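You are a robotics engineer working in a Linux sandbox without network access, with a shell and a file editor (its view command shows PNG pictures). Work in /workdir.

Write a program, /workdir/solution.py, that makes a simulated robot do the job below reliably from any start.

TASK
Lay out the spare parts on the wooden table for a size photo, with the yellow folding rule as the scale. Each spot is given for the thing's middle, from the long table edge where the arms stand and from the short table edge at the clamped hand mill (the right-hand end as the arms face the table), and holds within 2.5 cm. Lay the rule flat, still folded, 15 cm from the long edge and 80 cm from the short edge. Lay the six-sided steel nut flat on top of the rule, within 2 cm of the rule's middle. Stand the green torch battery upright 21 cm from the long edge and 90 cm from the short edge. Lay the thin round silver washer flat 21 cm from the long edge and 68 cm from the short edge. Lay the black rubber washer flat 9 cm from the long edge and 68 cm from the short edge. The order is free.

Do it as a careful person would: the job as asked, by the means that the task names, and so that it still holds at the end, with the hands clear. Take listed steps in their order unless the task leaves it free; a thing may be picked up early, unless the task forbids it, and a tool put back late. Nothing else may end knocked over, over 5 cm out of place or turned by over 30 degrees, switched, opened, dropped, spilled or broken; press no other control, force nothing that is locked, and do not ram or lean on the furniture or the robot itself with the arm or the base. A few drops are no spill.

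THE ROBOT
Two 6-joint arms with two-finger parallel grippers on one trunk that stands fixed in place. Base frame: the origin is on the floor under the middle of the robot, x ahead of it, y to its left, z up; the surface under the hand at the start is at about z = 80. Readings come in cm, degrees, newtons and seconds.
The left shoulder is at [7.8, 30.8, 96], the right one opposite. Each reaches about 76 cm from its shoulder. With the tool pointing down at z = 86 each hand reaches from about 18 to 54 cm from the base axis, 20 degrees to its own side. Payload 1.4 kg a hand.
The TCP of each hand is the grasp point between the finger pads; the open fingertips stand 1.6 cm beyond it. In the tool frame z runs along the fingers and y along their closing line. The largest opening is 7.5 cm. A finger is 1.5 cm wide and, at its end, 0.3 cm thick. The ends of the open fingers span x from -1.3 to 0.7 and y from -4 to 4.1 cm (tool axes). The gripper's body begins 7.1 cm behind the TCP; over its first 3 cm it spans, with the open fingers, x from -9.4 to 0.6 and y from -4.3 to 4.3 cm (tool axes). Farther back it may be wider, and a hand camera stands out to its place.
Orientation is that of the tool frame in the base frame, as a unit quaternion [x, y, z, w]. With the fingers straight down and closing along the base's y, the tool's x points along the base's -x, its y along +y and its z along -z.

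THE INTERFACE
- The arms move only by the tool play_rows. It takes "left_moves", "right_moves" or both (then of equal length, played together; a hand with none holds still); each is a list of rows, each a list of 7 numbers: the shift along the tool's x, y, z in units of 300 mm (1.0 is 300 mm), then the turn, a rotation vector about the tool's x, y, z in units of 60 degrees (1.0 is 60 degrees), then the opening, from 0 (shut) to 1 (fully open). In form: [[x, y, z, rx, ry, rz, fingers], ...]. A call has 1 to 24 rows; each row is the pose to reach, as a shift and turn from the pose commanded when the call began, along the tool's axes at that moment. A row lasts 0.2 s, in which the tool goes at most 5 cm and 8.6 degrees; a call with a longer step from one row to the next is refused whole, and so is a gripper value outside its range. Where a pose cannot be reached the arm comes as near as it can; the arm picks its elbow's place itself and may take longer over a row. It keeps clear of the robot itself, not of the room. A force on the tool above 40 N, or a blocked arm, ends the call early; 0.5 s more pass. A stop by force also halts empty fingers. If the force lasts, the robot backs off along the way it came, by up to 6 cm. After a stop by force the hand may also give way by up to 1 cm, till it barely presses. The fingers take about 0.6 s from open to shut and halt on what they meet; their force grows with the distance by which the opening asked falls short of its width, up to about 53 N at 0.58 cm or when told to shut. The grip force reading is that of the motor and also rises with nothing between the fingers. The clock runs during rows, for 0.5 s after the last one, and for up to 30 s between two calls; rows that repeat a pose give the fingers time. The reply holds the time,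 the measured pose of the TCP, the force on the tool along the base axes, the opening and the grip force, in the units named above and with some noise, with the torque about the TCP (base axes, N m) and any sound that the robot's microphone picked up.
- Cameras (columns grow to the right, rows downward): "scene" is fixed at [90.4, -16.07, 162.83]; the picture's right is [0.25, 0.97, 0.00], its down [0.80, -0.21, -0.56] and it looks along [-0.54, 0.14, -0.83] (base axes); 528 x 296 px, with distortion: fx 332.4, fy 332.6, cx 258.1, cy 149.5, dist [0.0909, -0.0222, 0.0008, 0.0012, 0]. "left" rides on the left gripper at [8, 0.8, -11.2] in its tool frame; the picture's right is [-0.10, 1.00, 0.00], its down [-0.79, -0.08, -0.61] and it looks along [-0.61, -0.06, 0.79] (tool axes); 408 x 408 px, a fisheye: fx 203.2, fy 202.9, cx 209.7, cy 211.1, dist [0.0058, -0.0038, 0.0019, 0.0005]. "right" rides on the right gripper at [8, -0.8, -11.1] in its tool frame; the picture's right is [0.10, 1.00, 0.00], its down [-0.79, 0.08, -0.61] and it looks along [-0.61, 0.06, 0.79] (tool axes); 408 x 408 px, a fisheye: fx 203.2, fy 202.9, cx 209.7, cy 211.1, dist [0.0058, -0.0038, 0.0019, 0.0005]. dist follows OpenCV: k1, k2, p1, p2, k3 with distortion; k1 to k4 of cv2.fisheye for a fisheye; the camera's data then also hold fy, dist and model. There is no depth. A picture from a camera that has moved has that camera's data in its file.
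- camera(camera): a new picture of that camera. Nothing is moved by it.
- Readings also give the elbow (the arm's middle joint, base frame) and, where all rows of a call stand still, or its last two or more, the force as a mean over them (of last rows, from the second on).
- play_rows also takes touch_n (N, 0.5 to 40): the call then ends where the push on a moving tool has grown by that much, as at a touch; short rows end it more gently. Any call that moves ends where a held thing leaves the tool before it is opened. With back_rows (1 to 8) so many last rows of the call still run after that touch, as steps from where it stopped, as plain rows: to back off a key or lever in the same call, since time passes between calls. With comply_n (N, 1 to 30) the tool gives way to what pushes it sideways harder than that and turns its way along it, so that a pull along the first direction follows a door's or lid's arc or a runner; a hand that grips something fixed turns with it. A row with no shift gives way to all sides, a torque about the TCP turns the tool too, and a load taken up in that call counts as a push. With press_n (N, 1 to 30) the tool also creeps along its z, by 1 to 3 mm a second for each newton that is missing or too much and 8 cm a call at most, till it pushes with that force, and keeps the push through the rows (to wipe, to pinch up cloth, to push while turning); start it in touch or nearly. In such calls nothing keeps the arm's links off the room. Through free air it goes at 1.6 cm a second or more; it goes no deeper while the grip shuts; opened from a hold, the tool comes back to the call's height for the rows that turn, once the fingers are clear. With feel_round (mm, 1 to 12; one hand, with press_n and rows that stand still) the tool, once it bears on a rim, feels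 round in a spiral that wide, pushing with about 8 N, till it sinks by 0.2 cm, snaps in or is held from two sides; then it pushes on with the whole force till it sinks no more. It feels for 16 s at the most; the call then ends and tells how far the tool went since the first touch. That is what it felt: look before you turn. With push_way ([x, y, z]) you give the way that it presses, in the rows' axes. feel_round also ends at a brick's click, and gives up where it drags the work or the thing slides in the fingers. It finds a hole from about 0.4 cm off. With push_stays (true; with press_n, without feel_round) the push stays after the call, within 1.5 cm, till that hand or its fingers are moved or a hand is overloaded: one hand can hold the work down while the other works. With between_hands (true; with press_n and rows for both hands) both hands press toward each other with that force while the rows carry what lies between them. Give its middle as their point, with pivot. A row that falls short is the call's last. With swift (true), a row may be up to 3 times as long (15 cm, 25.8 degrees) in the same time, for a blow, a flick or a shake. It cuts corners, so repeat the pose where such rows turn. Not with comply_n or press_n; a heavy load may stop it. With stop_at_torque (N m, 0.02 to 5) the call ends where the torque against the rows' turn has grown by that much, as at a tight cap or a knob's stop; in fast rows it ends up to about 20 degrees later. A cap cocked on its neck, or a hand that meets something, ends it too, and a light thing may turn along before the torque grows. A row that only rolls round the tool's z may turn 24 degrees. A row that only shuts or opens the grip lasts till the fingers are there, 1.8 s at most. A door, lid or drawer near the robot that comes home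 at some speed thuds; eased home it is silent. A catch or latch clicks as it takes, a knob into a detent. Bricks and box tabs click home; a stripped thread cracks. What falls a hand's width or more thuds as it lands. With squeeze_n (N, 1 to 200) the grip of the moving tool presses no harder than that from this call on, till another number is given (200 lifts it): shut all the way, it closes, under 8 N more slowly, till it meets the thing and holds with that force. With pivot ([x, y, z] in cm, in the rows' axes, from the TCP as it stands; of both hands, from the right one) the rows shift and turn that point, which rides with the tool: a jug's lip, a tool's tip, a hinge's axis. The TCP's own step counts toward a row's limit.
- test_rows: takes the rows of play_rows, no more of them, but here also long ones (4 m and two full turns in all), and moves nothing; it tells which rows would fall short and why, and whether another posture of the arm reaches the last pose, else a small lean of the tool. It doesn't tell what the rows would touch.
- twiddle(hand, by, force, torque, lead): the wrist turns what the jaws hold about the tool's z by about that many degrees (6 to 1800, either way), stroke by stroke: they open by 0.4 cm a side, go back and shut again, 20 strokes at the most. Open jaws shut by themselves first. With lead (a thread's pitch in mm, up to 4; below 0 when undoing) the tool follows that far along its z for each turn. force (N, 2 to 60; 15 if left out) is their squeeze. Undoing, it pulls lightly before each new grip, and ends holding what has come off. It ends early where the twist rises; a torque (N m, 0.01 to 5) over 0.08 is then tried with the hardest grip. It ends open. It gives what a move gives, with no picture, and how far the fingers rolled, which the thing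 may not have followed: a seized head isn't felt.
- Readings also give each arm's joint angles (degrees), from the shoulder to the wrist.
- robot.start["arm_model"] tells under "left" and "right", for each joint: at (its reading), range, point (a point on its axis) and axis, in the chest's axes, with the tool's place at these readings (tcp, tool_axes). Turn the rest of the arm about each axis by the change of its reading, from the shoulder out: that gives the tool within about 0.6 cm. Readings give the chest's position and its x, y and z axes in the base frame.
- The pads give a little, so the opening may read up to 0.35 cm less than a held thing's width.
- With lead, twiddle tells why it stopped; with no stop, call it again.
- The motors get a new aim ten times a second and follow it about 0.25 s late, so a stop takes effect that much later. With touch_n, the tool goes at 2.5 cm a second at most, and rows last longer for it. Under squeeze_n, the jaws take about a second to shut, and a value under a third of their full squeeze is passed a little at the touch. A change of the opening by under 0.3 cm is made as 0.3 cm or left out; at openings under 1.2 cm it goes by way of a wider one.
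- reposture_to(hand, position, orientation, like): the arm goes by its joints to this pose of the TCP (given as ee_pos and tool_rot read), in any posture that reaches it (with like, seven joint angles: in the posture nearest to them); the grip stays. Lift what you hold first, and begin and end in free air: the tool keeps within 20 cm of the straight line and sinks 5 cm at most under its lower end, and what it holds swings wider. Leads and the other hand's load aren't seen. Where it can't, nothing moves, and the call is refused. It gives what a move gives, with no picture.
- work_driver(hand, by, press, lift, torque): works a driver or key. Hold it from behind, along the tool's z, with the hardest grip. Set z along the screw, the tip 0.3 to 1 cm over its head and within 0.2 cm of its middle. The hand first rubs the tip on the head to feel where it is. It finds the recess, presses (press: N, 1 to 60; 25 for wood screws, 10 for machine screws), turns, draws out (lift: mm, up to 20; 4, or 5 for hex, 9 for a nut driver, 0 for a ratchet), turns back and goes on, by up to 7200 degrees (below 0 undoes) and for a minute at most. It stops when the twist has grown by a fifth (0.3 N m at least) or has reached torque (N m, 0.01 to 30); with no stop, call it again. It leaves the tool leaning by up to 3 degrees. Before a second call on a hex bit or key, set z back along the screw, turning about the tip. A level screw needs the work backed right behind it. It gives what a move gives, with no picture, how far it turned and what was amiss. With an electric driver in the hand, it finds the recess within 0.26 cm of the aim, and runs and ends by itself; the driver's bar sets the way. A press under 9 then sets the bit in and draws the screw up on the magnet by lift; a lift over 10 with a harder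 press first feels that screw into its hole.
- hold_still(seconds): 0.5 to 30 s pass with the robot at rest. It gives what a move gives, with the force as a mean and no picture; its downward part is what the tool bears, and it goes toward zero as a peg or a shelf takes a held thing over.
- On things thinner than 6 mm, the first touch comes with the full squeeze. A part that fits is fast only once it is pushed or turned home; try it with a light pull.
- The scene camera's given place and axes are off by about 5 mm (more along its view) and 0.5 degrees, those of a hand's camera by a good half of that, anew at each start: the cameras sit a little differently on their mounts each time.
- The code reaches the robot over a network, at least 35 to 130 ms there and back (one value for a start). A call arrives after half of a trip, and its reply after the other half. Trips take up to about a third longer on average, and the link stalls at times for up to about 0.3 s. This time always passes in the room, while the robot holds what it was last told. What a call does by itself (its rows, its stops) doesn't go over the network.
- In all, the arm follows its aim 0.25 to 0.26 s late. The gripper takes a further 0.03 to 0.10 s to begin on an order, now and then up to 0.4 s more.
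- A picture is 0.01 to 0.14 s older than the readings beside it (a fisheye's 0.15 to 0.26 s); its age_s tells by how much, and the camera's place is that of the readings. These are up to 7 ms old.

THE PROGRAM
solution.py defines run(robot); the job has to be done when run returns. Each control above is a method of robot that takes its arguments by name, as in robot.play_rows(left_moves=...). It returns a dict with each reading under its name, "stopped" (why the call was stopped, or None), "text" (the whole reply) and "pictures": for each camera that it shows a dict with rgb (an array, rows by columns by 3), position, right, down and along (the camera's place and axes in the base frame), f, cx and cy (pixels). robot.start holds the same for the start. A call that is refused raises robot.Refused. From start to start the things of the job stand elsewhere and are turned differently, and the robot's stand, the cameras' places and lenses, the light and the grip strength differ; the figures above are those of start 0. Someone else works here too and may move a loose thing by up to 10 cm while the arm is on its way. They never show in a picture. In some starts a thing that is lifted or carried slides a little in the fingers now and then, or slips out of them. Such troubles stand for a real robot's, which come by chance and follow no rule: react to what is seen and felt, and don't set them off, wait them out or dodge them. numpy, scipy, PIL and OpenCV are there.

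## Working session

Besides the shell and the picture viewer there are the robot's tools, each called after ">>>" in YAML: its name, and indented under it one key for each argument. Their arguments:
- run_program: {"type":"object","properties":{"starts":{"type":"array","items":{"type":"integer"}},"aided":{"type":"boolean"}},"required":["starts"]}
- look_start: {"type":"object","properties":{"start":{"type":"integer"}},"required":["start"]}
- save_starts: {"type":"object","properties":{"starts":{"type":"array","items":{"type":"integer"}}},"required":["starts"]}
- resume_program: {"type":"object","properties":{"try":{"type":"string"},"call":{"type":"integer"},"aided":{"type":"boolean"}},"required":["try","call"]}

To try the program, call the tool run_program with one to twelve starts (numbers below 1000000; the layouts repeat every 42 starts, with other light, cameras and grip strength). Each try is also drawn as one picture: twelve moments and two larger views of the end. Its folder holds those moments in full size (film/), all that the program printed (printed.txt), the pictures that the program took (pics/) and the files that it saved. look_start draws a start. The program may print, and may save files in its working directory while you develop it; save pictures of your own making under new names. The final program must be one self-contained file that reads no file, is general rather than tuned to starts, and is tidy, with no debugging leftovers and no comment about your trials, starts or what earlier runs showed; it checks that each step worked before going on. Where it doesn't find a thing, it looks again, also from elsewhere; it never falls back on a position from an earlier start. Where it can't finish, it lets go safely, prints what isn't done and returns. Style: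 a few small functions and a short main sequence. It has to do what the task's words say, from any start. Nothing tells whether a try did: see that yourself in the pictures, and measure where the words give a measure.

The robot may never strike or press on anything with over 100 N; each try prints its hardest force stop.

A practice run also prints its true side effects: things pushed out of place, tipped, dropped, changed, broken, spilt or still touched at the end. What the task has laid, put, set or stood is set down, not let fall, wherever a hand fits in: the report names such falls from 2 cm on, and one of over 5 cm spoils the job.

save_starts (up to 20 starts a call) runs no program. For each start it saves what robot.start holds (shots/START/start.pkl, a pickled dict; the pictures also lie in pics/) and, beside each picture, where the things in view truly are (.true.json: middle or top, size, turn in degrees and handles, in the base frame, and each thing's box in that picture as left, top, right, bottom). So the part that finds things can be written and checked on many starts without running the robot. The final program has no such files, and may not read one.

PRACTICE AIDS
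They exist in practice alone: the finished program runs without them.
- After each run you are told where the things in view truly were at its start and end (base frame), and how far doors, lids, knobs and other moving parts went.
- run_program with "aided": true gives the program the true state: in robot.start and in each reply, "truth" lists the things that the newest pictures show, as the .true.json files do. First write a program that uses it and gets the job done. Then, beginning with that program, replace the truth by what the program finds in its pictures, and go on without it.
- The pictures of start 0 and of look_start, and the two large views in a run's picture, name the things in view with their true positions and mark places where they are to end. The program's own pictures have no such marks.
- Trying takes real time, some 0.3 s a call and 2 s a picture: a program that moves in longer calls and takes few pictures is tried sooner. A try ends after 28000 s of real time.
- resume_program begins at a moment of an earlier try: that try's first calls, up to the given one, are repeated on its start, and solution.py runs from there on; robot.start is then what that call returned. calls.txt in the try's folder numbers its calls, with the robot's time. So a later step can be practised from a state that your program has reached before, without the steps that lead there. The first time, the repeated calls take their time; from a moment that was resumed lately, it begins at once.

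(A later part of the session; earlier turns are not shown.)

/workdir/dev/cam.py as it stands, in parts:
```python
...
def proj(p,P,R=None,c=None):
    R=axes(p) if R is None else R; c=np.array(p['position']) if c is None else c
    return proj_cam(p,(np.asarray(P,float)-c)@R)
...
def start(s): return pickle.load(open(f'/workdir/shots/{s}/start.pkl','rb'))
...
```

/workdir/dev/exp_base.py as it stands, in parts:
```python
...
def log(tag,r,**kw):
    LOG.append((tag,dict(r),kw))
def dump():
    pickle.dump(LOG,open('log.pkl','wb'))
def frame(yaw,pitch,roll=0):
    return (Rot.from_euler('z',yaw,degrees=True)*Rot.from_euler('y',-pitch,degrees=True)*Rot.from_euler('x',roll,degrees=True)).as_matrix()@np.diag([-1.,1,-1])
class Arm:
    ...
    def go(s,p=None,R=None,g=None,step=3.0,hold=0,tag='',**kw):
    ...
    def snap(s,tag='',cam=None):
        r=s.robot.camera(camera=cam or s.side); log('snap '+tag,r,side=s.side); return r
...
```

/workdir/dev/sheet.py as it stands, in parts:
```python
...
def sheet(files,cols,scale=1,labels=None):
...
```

View /workdir/v/a.png

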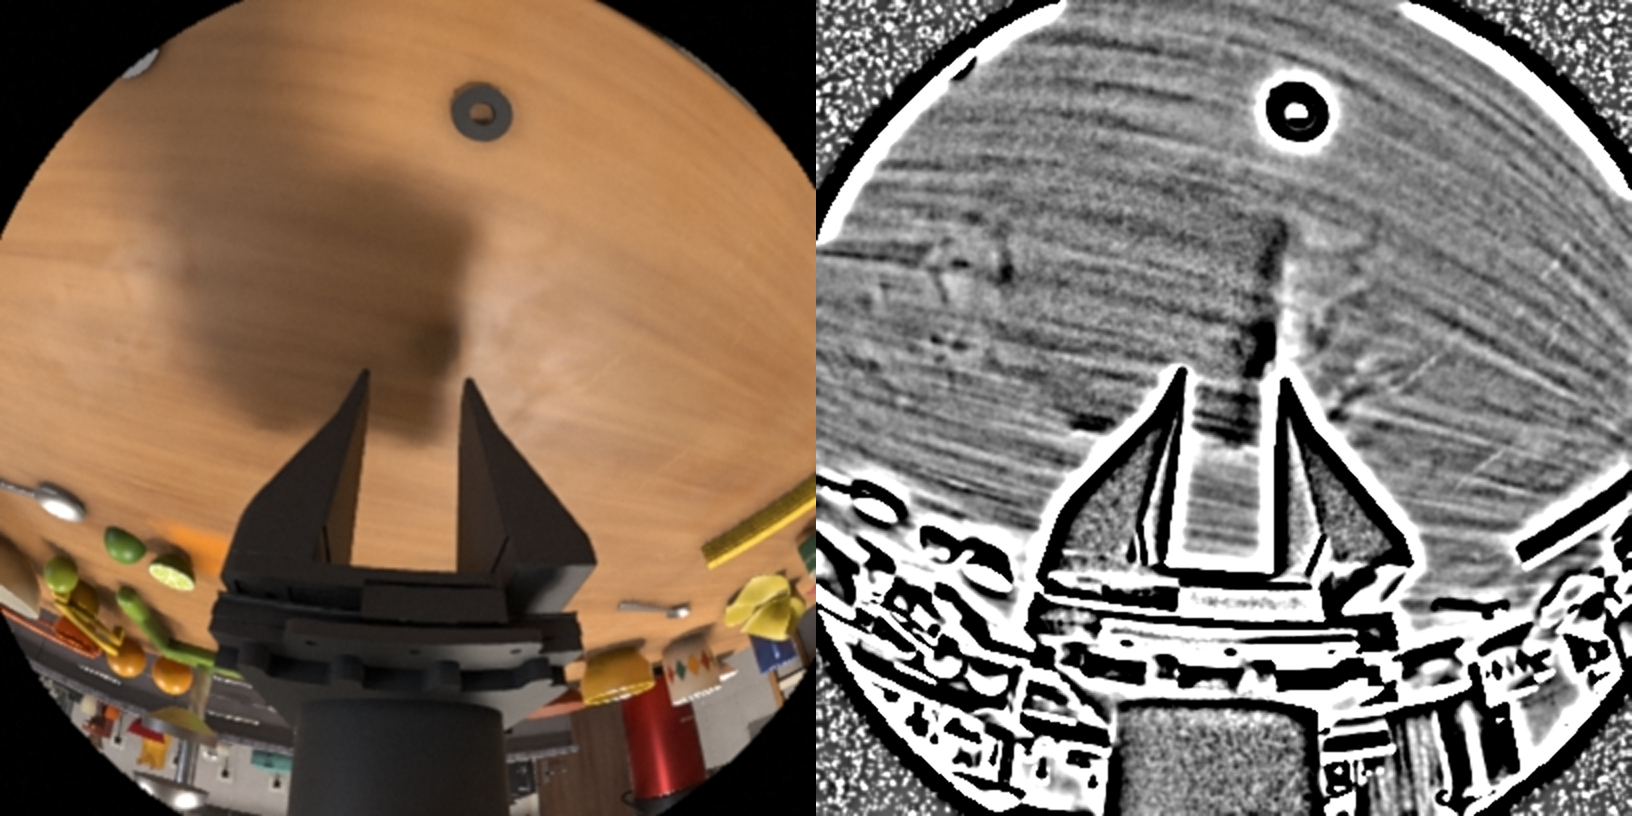

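```bash
cd /workdir; cat > dev/kin.py <<'E'
import numpy as np
from scipy.spatial.transform import Rotation as Rot
J=[0,1,3,4,5,6]
class Kin:
    def __init__(s,start,side):
        m=start['arm_model'][side]; C=np.array(start['chest axes']).T; c=np.array(start['chest position'])
        C=np.eye(3); c=np.array([0,0,96.])
        s.q0=np.array(m['at'])[J]; s.lim=np.array(m['range'])[J]
        s.pts=np.array(m['point'])[J]@C.T+c; ax=np.array(m['axis'])[J]@C.T; s.ax=ax/np.linalg.norm(ax,axis=1)[:,None]
        s.tcp=C@np.array(m['tcp'])+c; s.R0=Rot.from_matrix(C@np.array(m['tool_axes']).T).as_matrix()
    def fk(s,q):
        R,t=np.eye(3),np.zeros(3); A=[];P=[]
        for a,p,d in zip(s.ax,s.pts,np.radians(q-s.q0)):
            A.append(R@a); P.append(R@p+t)
            Q=Rot.from_rotvec(a*d).as_matrix(); t=t+R@(p-Q@p); R=R@Q
        return R@s.tcp+t,R@s.R0,np.array(A),np.array(P)
    def ik(s,p,R,q=None):
        q=s.q0.copy() if q is None else np.array(q,float)
        for _ in range(60):
            x,Q,A,P=s.fk(q)
            e=np.r_[p-x,20*Rot.from_matrix(R@Q.T).as_rotvec()]
            if np.linalg.norm(e)<.01: return q
            Jm=np.r_[np.cross(A,x-P).T,20*A.T]
            d=np.degrees(np.linalg.solve(Jm.T@Jm+.5*np.eye(6),Jm.T@e))
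            q=np.clip(q+d*min(1,15/np.abs(d).max()),s.lim[:,0],s.lim[:,1])
        return None
E
cat > dev/exp2.py <<'E'
def run(robot):
    log('start',robot.start)
    rng=np.random.default_rng(1)
    try:
      for side,n,yr,yaws in [('right',26,(-45,-2),(-40,50)),('left',10,(0,38),(-40,30))]:
        a=Arm(robot,side); k=Kin(robot.start,side); home=(a.cp.copy(),a.cR.copy())
        done=0
        while done<n:
            p=np.array([rng.uniform(34,60),rng.uniform(*yr),rng.uniform(86,100) if side=='right' else rng.uniform(92,100)])
            R=frame(rng.uniform(*yaws),rng.choice([0,0,10,20,30]))
            q=k.ik(p,R)
            if q is None or q[2]<25 or q[2]>160 or abs(q[3])>85: continue
            a.go(p,R,g=0.5,step=4.5,hold=1,tag=side); a.snap(); done+=1
        a.go(home[0]+[0,-20,0] if side=='right' else home[0],home[1],step=4.5)
    finally:
        dump()
E
cat dev/exp_base.py dev/kin.py dev/exp2.py > solution.py
cd dev; python3 -c "
from cam import *; from kin import *; from exp_base import frame
d=start(0); k=Kin(d,'right')
L=pickle.load(open('../runs/003_start0/log.pkl','rb'))
for t,r,kw in L[::3]:
    if 'right_ee_pos' in r:
        x,Q,_,_=k.fk(np.array(r['right_joint angles'])[J]); print((x-r['right_ee_pos']).round(2),(Rot.from_matrix(Q)*Rot.from_quat(r['right_tool_rot']).inv()).as_rotvec(degrees=True).round(2))
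for pitch in [0,10,20,30,40]:
  for z in [81.6,88,95]:
    rr=[r for r in np.arange(15,75,1.) if k.ik(np.array([6+r,-30,z]),frame(0,pitch)) is not None]
    print(pitch,z,rr[0],rr[-1],k.ik(np.array([6+rr[-1]-2,-30,z]),frame(0,pitch)).round(0))
"
```

```text
[-0.   -0.02  0.01] [-0.01 -0.08 -0.03]
[ 0.03 -0.04  0.01] [-0.06 -0.07 -0.06]
[-0.   -0.01  0.01] [ 0.   -0.    0.02]
[-0.03  0.01  0.01] [-0.04 -0.05  0.13]
[-0.01 -0.05 -0.04] [ 0.01  0.01 -0.08]
[ 0.01 -0.06 -0.03] [-0.02 -0.03  0.02]
[-0.02 -0.01 -0.03] [-0.01 -0.03  0.  ]
0 81.6 15.0 48.0 [-0. 62. 48. 70. 90. -0.]
0 88 15.0 46.0 [-0. 53. 50. 77. 90. -0.]
0 95 15.0 41.0 [-0. 38. 61. 81. 90. -0.]
10 81.6 15.0 52.0 [-0. 61. 49. 60. 90. -0.]
10 88 15.0 50.0 [-0. 52. 50. 67. 90. -0.]
10 95 15.0 47.0 [-0. 44. 50. 76. 90. -0.]
20 81.6 15.0 56.0 [-0. 60. 51. 48. 90. -0.]
20 88 15.0 55.0 [-0. 55. 46. 59. 90. -0.]
20 95 15.0 52.0 [-0. 47. 46. 68. 90. -0.]
30 81.6 15.0 61.0 [-0. 64. 46. 40. 90. -0.]
30 88 15.0 59.0 [-0. 55. 49. 46. 90. -0.]
30 95 15.0 56.0 [-0. 45. 50. 54. 90. -0.]
40 81.6 20.0 65.0 [-0. 66. 48. 27. 90. -0.]
40 88 15.0 63.0 [-0. 55. 52. 32. 90. -0.]
40 95 15.0 61.0 [-0. 49. 49. 43. 90. -0.]
```

>>> run_program:
  starts: [0,4,8]
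  aided: true

```text
start 0: the program ran to its end; ended at 84 s after 74 calls; force stops 0; side effects: none; picture: runs/004_start0/film.png
truly, at the start (base frame, cm): folding rule middle [45.0, 13.0, 80.1], turned 150.0 degrees; work table middle [72.5, -3.0, 40.0], turned 90.0 degrees; large nut middle [63.4, -25.5, 80.4], turned -153.0 degrees; torch battery middle [50.8, 23.6, 83.0], turned 37.0 degrees; steel washer middle [34.8, -32.8, 80.1], turned -127.0 degrees; tap washer middle [35.6, -20.8, 80.2], turned 118.0 degrees; striped table cloth middle [50.9, 64.8, 80.1], its own corners [[66.3, 56.7, 80.1], [66.1, 57.5, 80.3], [36.3, 57.2, 80.2], [36.2, 57.4, 80.1]], 54% lying open; last rule leg middle [45.0, 13.0, 81.5], turned to 0.0 degrees (shut 0.0, open 180.0); fourth rule leg middle [45.0, 13.0, 81.2], turned to 0.0 degrees (shut 0.0, open 180.0); third rule leg middle [45.0, 13.0, 80.8], turned to -0.0 degrees (shut 0.0, open 180.0); second rule leg middle [45.0, 13.0, 80.5], turned to -0.0 degrees (shut 0.0, open 180.0); yellow dishcloth middle [63.3, 33.9, 81.9], its own corners [[59.0, 23.9, 80.1], [66.6, 33.8, 80.1], [62.3, 43.8, 80.1], [68.2, 32.0, 83.5]], 37% lying open
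truly, at the end (base frame, cm): folding rule middle [45.0, 13.0, 80.1], turned 150.0 degrees; work table middle [72.5, -3.0, 40.0], turned 90.0 degrees; large nut middle [63.4, -25.5, 80.4], turned -153.0 degrees; torch battery middle [50.8, 23.6, 83.0], turned 37.0 degrees; steel washer middle [34.8, -32.8, 80.1], turned -127.0 degrees; tap washer middle [35.6, -20.8, 80.2], turned 118.0 degrees; striped table cloth middle [50.9, 64.8, 80.1], its own corners [[66.3, 56.7, 80.1], [66.1, 57.5, 80.3], [36.3, 57.2, 80.2], [36.2, 57.4, 80.1]], 54% lying open; last rule leg middle [45.0, 13.0, 81.5], turned to 0.0 degrees (shut 0.0, open 180.0); water jug middle [45.7, -70.9, 88.5], turned -70.0 degrees; fourth rule leg middle [45.0, 13.0, 81.2], turned to 0.0 degrees (shut 0.0, open 180.0); third rule leg middle [45.0, 13.0, 80.8], turned to -0.0 degrees (shut 0.0, open 180.0); second rule leg middle [45.0, 13.0, 80.5], turned to -0.0 degrees (shut 0.0, open 180.0); yellow dishcloth middle [63.3, 33.9, 81.9], its own corners [[59.0, 23.9, 80.1], [66.6, 33.8, 80.1], [62.3, 43.8, 80.1], [68.2, 32.0, 83.5]], 37% lying open; spoon middle [65.0, -50.0, 80.3], turned -170.0 degrees; half lime middle [67.0, -33.0, 80.9], turned 90.0 degrees; half lime middle [67.0, -38.0, 80.9], turned 90.0 degrees
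truly, parts that move: last rule leg turns from 0 (shut) to 180 (open) degrees: 0 at the start, 0 to 0 on the way, 0 at the end; fourth rule leg turns from 0 (shut) to 180 (open) degrees: 0 at the start, 0 to 0 on the way, 0 at the end; third rule leg turns from 0 (shut) to 180 (open) degrees: -0 at the start, -0 to -0 on the way, -0 at the end; second rule leg turns from 0 (shut) to 180 (open) degrees: -0 at the start, -0 to -0 on the way, -0 at the end; citrus press ram slides from 0 (shut) to 47 (open) mm: 0 at the start, 0 to 0 on the way, 0 at the end; lime squeezer handle turns from 0 (shut) to 115 (open) degrees: -0 at the start, -0 to -0 on the way, -0 at the end
90.13] err [ 0.08 -0.3   0.41] [ 0.12 -0.29 -0.73] F [-3.4, -2.1, -0.7] op 3.8 0.1 stop None pics [] t 43.8 4.9
right cmd [37.88 -3.51 91.62] err [-0.03 -0.13  0.23] [0.46 0.02 0.33] F [-3.8, -3.4, -1.0] op 3.8 0.1 stop None pics [] t 46.1 4.1
right cmd [ 56.02 -39.65  96.27] err [-0.   -0.15  0.31] [-0.17 -0.17 -0.48] F [-6.7, 1.1, -1.4] op 3.8 0.0 stop None pics [] t 49.0 4.7
right cmd [40.03 -8.83 91.46] err [ 0.02 -0.04  0.33] [-0.07 -0.41 -0.18] F [-8.4, -5.5, -3.1] op 3.8 0.0 stop None pics [] t 52.2 5.0
right cmd [ 43.35 -17.41  91.33] err [-0.03  0.16 -0.23] [0.15 0.86 0.45] F [5.0, 1.3, -0.8] op 3.8 0.1 stop None pics [] t 55.0 4.5
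right cmd [ 34.43 -23.78  99.6 ] err [ 0.03  0.17 -0.44] [-0.37  0.34  0.55] F [-0.5, 0.6, -1.5] op 3.8 0.0 stop None pics [] t 56.8 3.0
right cmd [ 49.75 -10.34  94.82] err [-0.02 -0.06  0.3 ] [0.19 0.13 0.04] F [-4.7, -2.6, -1.1] op 3.8 0.1 stop None pics [] t 58.7 3.6
 cmd [ 28.56 -36.84 101.7 ] err [ 0.26  0.21 -0.19] [-0.12  0.57 -0.57] F [1.2, 1.2, -1.0] op 3.8 0.1 stop None pics [] t 61.1 4.1
left cmd [34.69 16.98 94.97] err [-0.1   0.03  0.37] [-0.55 -0.16 -0.24] F [-0.8, 1.6, 1.0] op 3.8 0.0 stop None pics [] t 63.3 3.7
left cmd [37.32  8.46 96.5 ] err [-0.1   0.03  0.21] [-0.38 -0.13 -0.27] F [-4.4, 3.4, -2.7] op 3.8 0.0 stop None pics [] t 64.8 2.8
left cmd [49.73 32.73 97.86] err [-0.06 -0.19  0.27] [ 0.3  -0.28  0.14] F [-6.3, 0.3, -3.6] op 3.8 0.1 stop None pics [] t 67.2 3.8
left cmd [41.48 29.74 94.01] err [-0.03 -0.15 -0.19] [0.09 0.59 0.01] F [6.7, 1.6, 0.9] op 3.8 0.1 stop None pics [] t 69.4 4.1
left cmd [48.04 29.41 96.23] err [-0.19  0.02  0.01] [-0.27 -0.16 -0.03] F [-8.1, 0.4, -3.1] op 3.8 0.1 stop None pics [] t 71.5 3.9
left cmd [34.88  7.1  97.4 ] err [-0.04 -0.17  0.14] [-0.2  -0.44 -0.3 ] F [-2.1, 1.6, -1.6] op 3.8 0.1 stop None pics [] t 73.7 3.9
left cmd [38.99 20.4  95.61] err [-0.19  0.08  0.17] [ 0.16 -0.2  -0.3 ] F [-3.3, 1.2, -2.0] op 3.8 0.0 stop None pics [] t 75.7 3.7
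left cmd [34.59  4.49 94.88] err [-0.05 -0.13 -0.19] [0.26 0.78 0.12] F [0.2, 1.0, -1.3] op 3.8 0.1 stop None pics [] t 78.7 5.4
left cmd [49.59  9.89 94.11] err [-0.11  0.01  0.22] [-0.1  -0.46  0.04] F [-7.4, 3.5, -3.0] op 3.8 0.0 stop None pics [] t 80.5 3.0
left cmd [45.17 26.04 93.25] err [-0.05 -0.02  0.26] [ 0.09 -0.24  0.03] F [-1.0, -0.1, -0.9] op 3.8 0.1 stop None pics [] t 82.3 3.1
 cmd [ 28.58  42.73 101.54] err [0.5  0.16 0.04] [ 0.11  0.   -0.11] F [4.1, 0.2, 2.1] op 3.8 0.1 stop None pics [] t 84.3 3.3

start 4: the program ran to its end; ended at 84 s after 74 calls; force stops 0; side effects: none; picture: runs/004_start4/film.png
truly, at the start (base frame, cm): folding rule middle [45.0, 18.0, 80.1], turned 150.0 degrees; work table middle [72.5, 2.0, 40.0], turned 90.0 degrees; large nut middle [45.7, -18.5, 80.4], turned 40.0 degrees; torch battery middle [59.0, 22.8, 83.0], turned 89.0 degrees; steel washer middle [46.4, -29.8, 80.1], turned -129.0 degrees; tap washer middle [37.4, -23.7, 80.2], turned 115.0 degrees; last rule leg middle [45.0, 18.0, 81.5], turned to 0.0 degrees (shut 0.0, open 180.0); fourth rule leg middle [45.0, 18.0, 81.2], turned to 0.0 degrees (shut 0.0, open 180.0); third rule leg middle [45.0, 18.0, 80.8], turned to -0.0 degrees (shut 0.0, open 180.0); second rule leg middle [45.0, 18.0, 80.5], turned to -0.0 degrees (shut 0.0, open 180.0); striped table cloth middle [50.9, 69.8, 80.1], its own corners [[66.3, 61.7, 80.1], [66.1, 62.5, 80.3], [36.3, 62.2, 80.2], [36.2, 62.4, 80.1]], 54% lying open; yellow dishcloth middle [63.3, 38.9, 81.9], its own corners [[59.0, 28.9, 80.1], [66.6, 38.8, 80.1], [62.3, 48.8, 80.1], [68.2, 37.0, 83.5]], 37% lying open
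truly, at the end (base frame, cm): folding rule middle [45.0, 18.0, 80.1], turned 150.0 degrees; work table middle [72.5, 2.0, 40.0], turned 90.0 degrees; large nut middle [45.7, -18.5, 80.4], turned 40.0 degrees; torch battery middle [59.0, 22.8, 83.0], turned 89.0 degrees; steel washer middle [46.4, -29.8, 80.1], turned -129.0 degrees; tap washer middle [37.4, -23.7, 80.2], turned 115.0 degrees; water jug middle [45.7, -65.9, 88.5], turned -70.0 degrees; last rule leg middle [45.0, 18.0, 81.5], turned to 0.0 degrees (shut 0.0, open 180.0); fourth rule leg middle [45.0, 18.0, 81.2], turned to 0.0 degrees (shut 0.0, open 180.0); third rule leg middle [45.0, 18.0, 80.8], turned to -0.0 degrees (shut 0.0, open 180.0); second rule leg middle [45.0, 18.0, 80.5], turned to -0.0 degrees (shut 0.0, open 180.0); striped table cloth middle [50.9, 69.8, 80.1], its own corners [[66.3, 61.7, 80.1], [66.1, 62.5, 80.3], [36.3, 62.2, 80.2], [36.2, 62.4, 80.1]], 54% lying open; yellow dishcloth middle [63.3, 38.9, 81.9], its own corners [[59.0, 28.9, 80.1], [66.6, 38.8, 80.1], [62.3, 48.8, 80.1], [68.2, 37.0, 83.5]], 37% lying open; spoon middle [65.0, -45.0, 80.3], turned -170.0 degrees; half lime middle [67.0, -33.0, 80.9], turned 90.0 degrees; half lime middle [67.0, -28.0, 80.9], turned 90.0 degrees
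truly, parts that move: last rule leg turns from 0 (shut) to 180 (open) degrees: 0 at the start, 0 to 0 on the way, 0 at the end; fourth rule leg turns from 0 (shut) to 180 (open) degrees: 0 at the start, 0 to 0 on the way, 0 at the end; third rule leg turns from 0 (shut) to 180 (open) degrees: -0 at the start, -0 to -0 on the way, -0 at the end; second rule leg turns from 0 (shut) to 180 (open) degrees: -0 at the start, -0 to -0 on the way, -0 at the end; lime squeezer handle turns from 0 (shut) to 115 (open) degrees: -0 at the start, -0 to -0 on the way, -0 at the end
r [-0.01 -0.41  0.14] [-0.23 -0.39 -0.68] F [-4.0, -1.6, -2.0] op 3.8 0.1 stop None pics [] t 43.6 5.1
right cmd [37.88 -3.51 91.62] err [ 0.12 -0.17 -0.07] [ 0.45 -0.34 -0.02] F [-0.7, -2.3, -0.5] op 3.8 0.1 stop None pics [] t 46.0 4.0
right cmd [ 56.02 -39.65  96.27] err [-0.4   0.05 -0.03] [-0.39  0.02 -0.41] F [-10.8, 1.6, -3.2] op 3.8 0.1 stop None pics [] t 48.9 5.1
right cmd [40.03 -8.83 91.46] err [ 0.29 -0.23  0.26] [-0.13 -0.56 -0.08] F [-4.6, -3.6, -0.4] op 3.8 0.0 stop None pics [] t 52.0 5.3
right cmd [ 43.35 -17.41  91.33] err [-0.07  0.33 -0.21] [0.01 0.75 0.54] F [2.8, 2.5, 0.5] op 3.8 0.0 stop None pics [] t 54.9 4.7
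right cmd [ 34.43 -23.78  99.6 ] err [ 0.08  0.1  -0.37] [-0.46  0.35  0.31] F [-0.1, 1.3, -1.9] op 3.8 0.2 stop None pics [] t 56.6 2.9
right cmd [ 49.75 -10.34  94.82] err [-0.66 -0.06  0.07] [0.01 0.51 0.35] F [-5.4, -3.5, -1.5] op 3.8 0.1 stop None pics [] t 58.6 3.2
 cmd [ 29.75 -34.94 101.73] err [ 0.12 -0.07 -0.57] [-0.46  0.8  -0.12] F [2.0, 1.1, -0.8] op 3.8 0.0 stop None pics [] t 61.0 3.8
left cmd [34.69 16.98 94.97] err [-0.25 -0.08  0.44] [-0.32 -0.17 -0.2 ] F [-2.6, 1.7, -0.2] op 3.8 0.0 stop None pics [] t 63.2 4.5
left cmd [37.32  8.46 96.5 ] err [-0.03  0.23  0.28] [-0.03 -0.17 -0.32] F [-2.8, 3.4, -1.8] op 3.8 0.3 stop None pics [] t 64.8 2.4
left cmd [49.73 32.73 97.86] err [-0.09 -0.29 -0.03] [ 0.42 -0.61  0.16] F [-6.0, -1.2, -2.7] op 3.8 0.0 stop None pics [] t 67.1 4.4
left cmd [41.48 29.74 94.01] err [ 0.26 -0.12 -0.35] [0.   0.88 0.2 ] F [5.2, 0.4, 1.6] op 3.8 0.0 stop None pics [] t 69.3 3.2
left cmd [48.04 29.41 96.23] err [-0.25  0.    0.03] [-0.16 -0.63 -0.37] F [-5.2, 0.4, -1.5] op 3.8 0.1 stop None pics [] t 71.4 3.6
left cmd [34.88  7.1  97.4 ] err [-0.27  0.01  0.12] [ 0.13 -0.44 -0.16] F [-3.2, 3.2, -1.9] op 3.8 0.2 stop None pics [] t 73.6 3.7
left cmd [38.99 20.4  95.61] err [-0.15  0.18  0.35] [ 0.19 -0.31 -0.3 ] F [-4.0, 0.8, -0.8] op 3.8 0.0 stop None pics [] t 75.6 3.2
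left cmd [34.59  4.49 94.88] err [-0.25  0.1  -0.23] [0.32 0.87 0.  ] F [3.2, -1.0, -0.1] op 3.8 0.1 stop None pics [] t 78.6 5.4
left cmd [49.59  9.89 94.11] err [-0.08 -0.26  0.41] [ 0.03 -0.48 -0.05] F [-6.9, 2.6, -2.4] op 3.8 0.0 stop None pics [] t 80.3 3.1
left cmd [45.17 26.04 93.25] err [ 0.13  0.01 -0.02] [-0.03 -0.23  0.26] F [-4.5, -0.1, -0.2] op 3.8 0.1 stop None pics [] t 82.2 2.9
 cmd [ 27.65  44.47 101.53] err [ 0.07 -0.27 -0.23] [0.34 0.   0.12] F [-0.5, -1.3, -0.8] op 3.8 0.0 stop None pics [] t 84.2 4.0

start 8: the program ran to its end; ended at 82 s after 74 calls; force stops 0; side effects: none; picture: runs/004_start8/film.png
truly, at the start (base frame, cm): folding rule middle [45.0, 13.0, 80.1], turned 150.0 degrees; work table middle [72.5, -3.0, 40.0], turned 90.0 degrees; large nut middle [46.0, -19.6, 80.4], turned 177.0 degrees; torch battery middle [42.7, 31.5, 83.0], turned -127.0 degrees; steel washer middle [41.1, -34.2, 80.1], turned -5.0 degrees; tap washer middle [37.5, -20.7, 80.2], turned 79.0 degrees; last rule leg middle [45.0, 13.0, 81.5], turned to 0.0 degrees (shut 0.0, open 180.0); striped table cloth middle [50.9, 64.8, 80.1], its own corners [[66.3, 56.7, 80.1], [66.1, 57.5, 80.3], [36.3, 57.2, 80.2], [36.2, 57.4, 80.1]], 54% lying open; fourth rule leg middle [45.0, 13.0, 81.2], turned to 0.0 degrees (shut 0.0, open 180.0); third rule leg middle [45.0, 13.0, 80.8], turned to -0.0 degrees (shut 0.0, open 180.0); second rule leg middle [45.0, 13.0, 80.5], turned to -0.0 degrees (shut 0.0, open 180.0); yellow dishcloth middle [63.3, 33.9, 81.9], its own corners [[59.0, 23.9, 80.1], [66.6, 33.8, 80.1], [62.3, 43.8, 80.1], [68.2, 32.0, 83.5]], 37% lying open; flat bread roll middle [68.9, -9.3, 82.3]; bread plate middle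 [69.0, -9.0, 80.9], turned 90.0 degrees
truly, at the end (base frame, cm): folding rule middle [45.0, 13.0, 80.1], turned 150.0 degrees; work table middle [72.5, -3.0, 40.0], turned 90.0 degrees; large nut middle [46.0, -19.6, 80.4], turned 177.0 degrees; torch battery middle [42.7, 31.5, 83.0], turned -127.0 degrees; steel washer middle [41.1, -34.2, 80.1], turned -5.0 degrees; tap washer middle [37.5, -20.7, 80.2], turned 79.0 degrees; striped table cloth middle [50.9, 64.8, 80.1], its own corners [[66.3, 56.7, 80.1], [66.1, 57.5, 80.3], [36.3, 57.2, 80.2], [36.2, 57.4, 80.1]], 54% lying open; last rule leg middle [45.0, 13.0, 81.5], turned to 0.0 degrees (shut 0.0, open 180.0); fourth rule leg middle [45.0, 13.0, 81.2], turned to 0.0 degrees (shut 0.0, open 180.0); third rule leg middle [45.0, 13.0, 80.8], turned to -0.0 degrees (shut 0.0, open 180.0); second rule leg middle [45.0, 13.0, 80.5], turned to -0.0 degrees (shut 0.0, open 180.0); yellow dishcloth middle [63.3, 33.9, 81.9], its own corners [[59.0, 23.9, 80.1], [66.6, 33.8, 80.1], [62.3, 43.8, 80.1], [68.2, 32.0, 83.5]], 37% lying open; water jug middle [45.7, -70.9, 88.5], turned -70.0 degrees; half lime middle [67.0, -33.0, 80.9], turned 90.0 degrees; half lime middle [67.0, -38.0, 80.9], turned 90.0 degrees; spoon middle [65.0, -50.0, 80.3], turned -170.0 degrees
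truly, parts that move: last rule leg turns from 0 (shut) to 180 (open) degrees: 0 at the start, 0 to 0 on the way, 0 at the end; fourth rule leg turns from 0 (shut) to 180 (open) degrees: 0 at the start, 0 to 0 on the way, 0 at the end; third rule leg turns from 0 (shut) to 180 (open) degrees: -0 at the start, -0 to -0 on the way, -0 at the end; second rule leg turns from 0 (shut) to 180 (open) degrees: -0 at the start, -0 to -0 on the way, -0 at the end; lime squeezer handle turns from 0 (shut) to 115 (open) degrees: -0 at the start, -0 to -0 on the way, -0 at the end; citrus press ram slides from 0 (shut) to 47 (open) mm: 0 at the start, 0 to 0 on the way, 0 at the end
-0.27  0.2 ] [ 0.3  -0.62 -0.59] F [-5.1, -2.7, -1.1] op 3.81 0.1 stop None pics [] t 42.5 5.4
right cmd [37.88 -3.51 91.62] err [-0.02 -0.11  0.21] [0.48 0.13 0.22] F [-2.2, -2.1, -0.4] op 3.81 0.0 stop None pics [] t 44.8 4.4
right cmd [ 56.02 -39.65  96.27] err [ 0.19 -0.01  0.47] [-0.12 -0.88 -0.3 ] F [7.2, -0.2, 3.0] op 3.81 0.0 stop None pics [] t 47.9 5.3
right cmd [40.03 -8.83 91.46] err [ 0.08 -0.14  0.32] [ 0.32 -0.73 -0.54] F [0.6, 0.7, -0.4] op 3.81 0.0 stop None pics [] t 51.0 5.2
right cmd [ 43.35 -17.41  91.33] err [-0.06  0.11 -0.36] [-0.21  0.88  0.5 ] F [5.3, 3.4, 0.1] op 3.81 0.0 stop None pics [] t 53.8 4.9
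right cmd [ 34.43 -23.78  99.6 ] err [ 0.04  0.03 -0.43] [-0.44  0.58  0.31] F [1.6, 1.5, -0.5] op 3.81 0.0 stop None pics [] t 55.4 2.7
right cmd [ 49.75 -10.34  94.82] err [-0.1  -0.29  0.3 ] [ 0.32  0.01 -0.04] F [-2.5, -2.6, -0.2] op 3.81 0.1 stop None pics [] t 57.3 2.9
 cmd [ 30.05 -34.45 101.83] err [ 0.2   0.08 -0.23] [-0.11  0.46 -0.23] F [4.8, -0.7, 2.6] op 3.81 0.0 stop None pics [] t 59.6 4.3
left cmd [34.69 16.98 94.97] err [-0.12 -0.12  0.27] [-0.42  0.06 -0.22] F [0.0, -0.2, 1.5] op 3.81 0.0 stop None pics [] t 61.8 4.5
left cmd [37.32  8.46 96.5 ] err [-0.2   0.08  0.15] [-0.54 -0.12 -0.07] F [-3.4, 2.1, -1.9] op 3.81 0.0 stop None pics [] t 63.3 2.6
left cmd [49.73 32.73 97.86] err [0.03 0.01 0.17] [ 0.31 -0.5   0.14] F [-11.2, -0.4, -4.2] op 3.81 0.1 stop None pics [] t 65.6 4.5
left cmd [41.48 29.74 94.01] err [-0.03  0.05 -0.14] [0.17 0.59 0.17] F [3.3, -0.5, 0.5] op 3.81 0.1 stop None pics [] t 67.7 3.3
left cmd [48.04 29.41 96.23] err [-0.06  0.    0.1 ] [-0.09 -0.27 -0.23] F [-5.0, 1.4, -2.3] op 3.81 0.0 stop None pics [] t 69.8 3.4
left cmd [34.88  7.1  97.4 ] err [0.04 0.01 0.17] [-0.21 -0.33 -0.19] F [-3.8, 3.3, -1.8] op 3.81 0.1 stop None pics [] t 71.9 3.6
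left cmd [38.99 20.4  95.61] err [-0.06  0.16  0.01] [ 0.28 -0.17 -0.41] F [-4.6, 1.0, -2.4] op 3.81 0.0 stop None pics [] t 73.9 3.2
left cmd [34.59  4.49 94.88] err [ 0.03  0.   -0.25] [0.18 0.72 0.37] F [3.5, -1.7, -0.2] op 3.81 0.1 stop None pics [] t 76.8 5.3
left cmd [49.59  9.89 94.11] err [0.03 0.06 0.33] [-0.29 -0.77  0.14] F [-5.8, 2.3, -2.9] op 3.81 0.0 stop None pics [] t 78.5 3.2
left cmd [45.17 26.04 93.25] err [ 0.11 -0.1   0.27] [-0.15 -0.33  0.26] F [-5.8, 0.0, -0.6] op 3.81 0.1 stop None pics [] t 80.2 2.7
 cmd [ 28.13  43.26 101.5 ] err [ 0.22  0.05 -0.4 ] [-0.23  0.46  0.23] F [0.6, 0.1, -2.1] op 3.81 0.1 stop None pics [] t 82.1 2.9
```

```bash
cd /workdir/dev; cat > ortho.py <<'E'
from cam import *
def load(run):
    L=pickle.load(open(f'/workdir/runs/{run}/log.pkl','rb')); out=[]; last=L[0][1]
    for side in ['right','left']:
        out.append(dict(side=side,pic=last['pictures'][side],r=last,g=last[side+'_opening'],first=True))
    for t,r,kw in L[1:]:
        if t.startswith('snap'):
            c=list(r['pictures'])[0]
            out.append(dict(side=c,pic=r['pictures'][c],r=last,g=last.get(c+'_opening'),first=False,tag=t,truth=r.get('truth')))
        else: last=r
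    return L,out
def ortho(p,R,c,x0,x1,y0,y1,res,img=None,z=80):
    X,Y=np.meshgrid(np.arange(x0,x1,res),np.arange(y0,y1,res),indexing='ij')
    uv=proj(p,np.stack([X,Y,np.full_like(X,z)],-1),R,c).astype(np.float32)
    return cv2.remap(p['rgb'] if img is None else img,uv[...,0],uv[...,1],cv2.INTER_LINEAR)
def wood(rgb):
    f=cv2.GaussianBlur(rgb,(0,0),0.8).astype(np.float32)+4
    a=np.log(f[...,0]/f[...,1]); b=np.log(f[...,1]/f[...,2])
    return a,b,f.mean(2)
def grain(p):
    a,b,v=wood(p['rgb'])
    m=(a>0.15)&(a<0.55)&(b>0.1)&(b<0.75)&(v>45)&(b<1.8*a)
    m=cv2.erode(m.astype(np.uint8),np.ones((5,5)))
    l=np.log(p['rgb'].astype(np.float32).mean(2)+10); w=m.astype(np.float32)
    lo=cv2.GaussianBlur(l*w,(0,0),4)/(cv2.GaussianBlur(w,(0,0),4)+1e-4)
    hi=cv2.GaussianBlur(l*w,(0,0),.8)/(cv2.GaussianBlur(w,(0,0),.8)+1e-4)
    return (hi-lo)*w,w
E
python3 -c "
from ortho import *; from sheet import *
L,S=load('004_start0')
ims=[]
for s in S[2:8]:
    p=s['pic']; h,w=grain(p)
    ims.append(ortho(p,None,None,25,70,-60,20,0.15)[...,::-1].copy())
    o=ortho(p,None,None,25,70,-60,20,0.15,img=h)
    ims.append(cv2.cvtColor(np.clip(128+o*3000,0,255).astype(np.uint8),8))
cv2.imwrite('../v/a.png',sheet(ims[0::2][:3]+ims[1::2][:3]+ims[0::2][3:]+ims[1::2][3:],3))
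"
```

```text
(no output)
```

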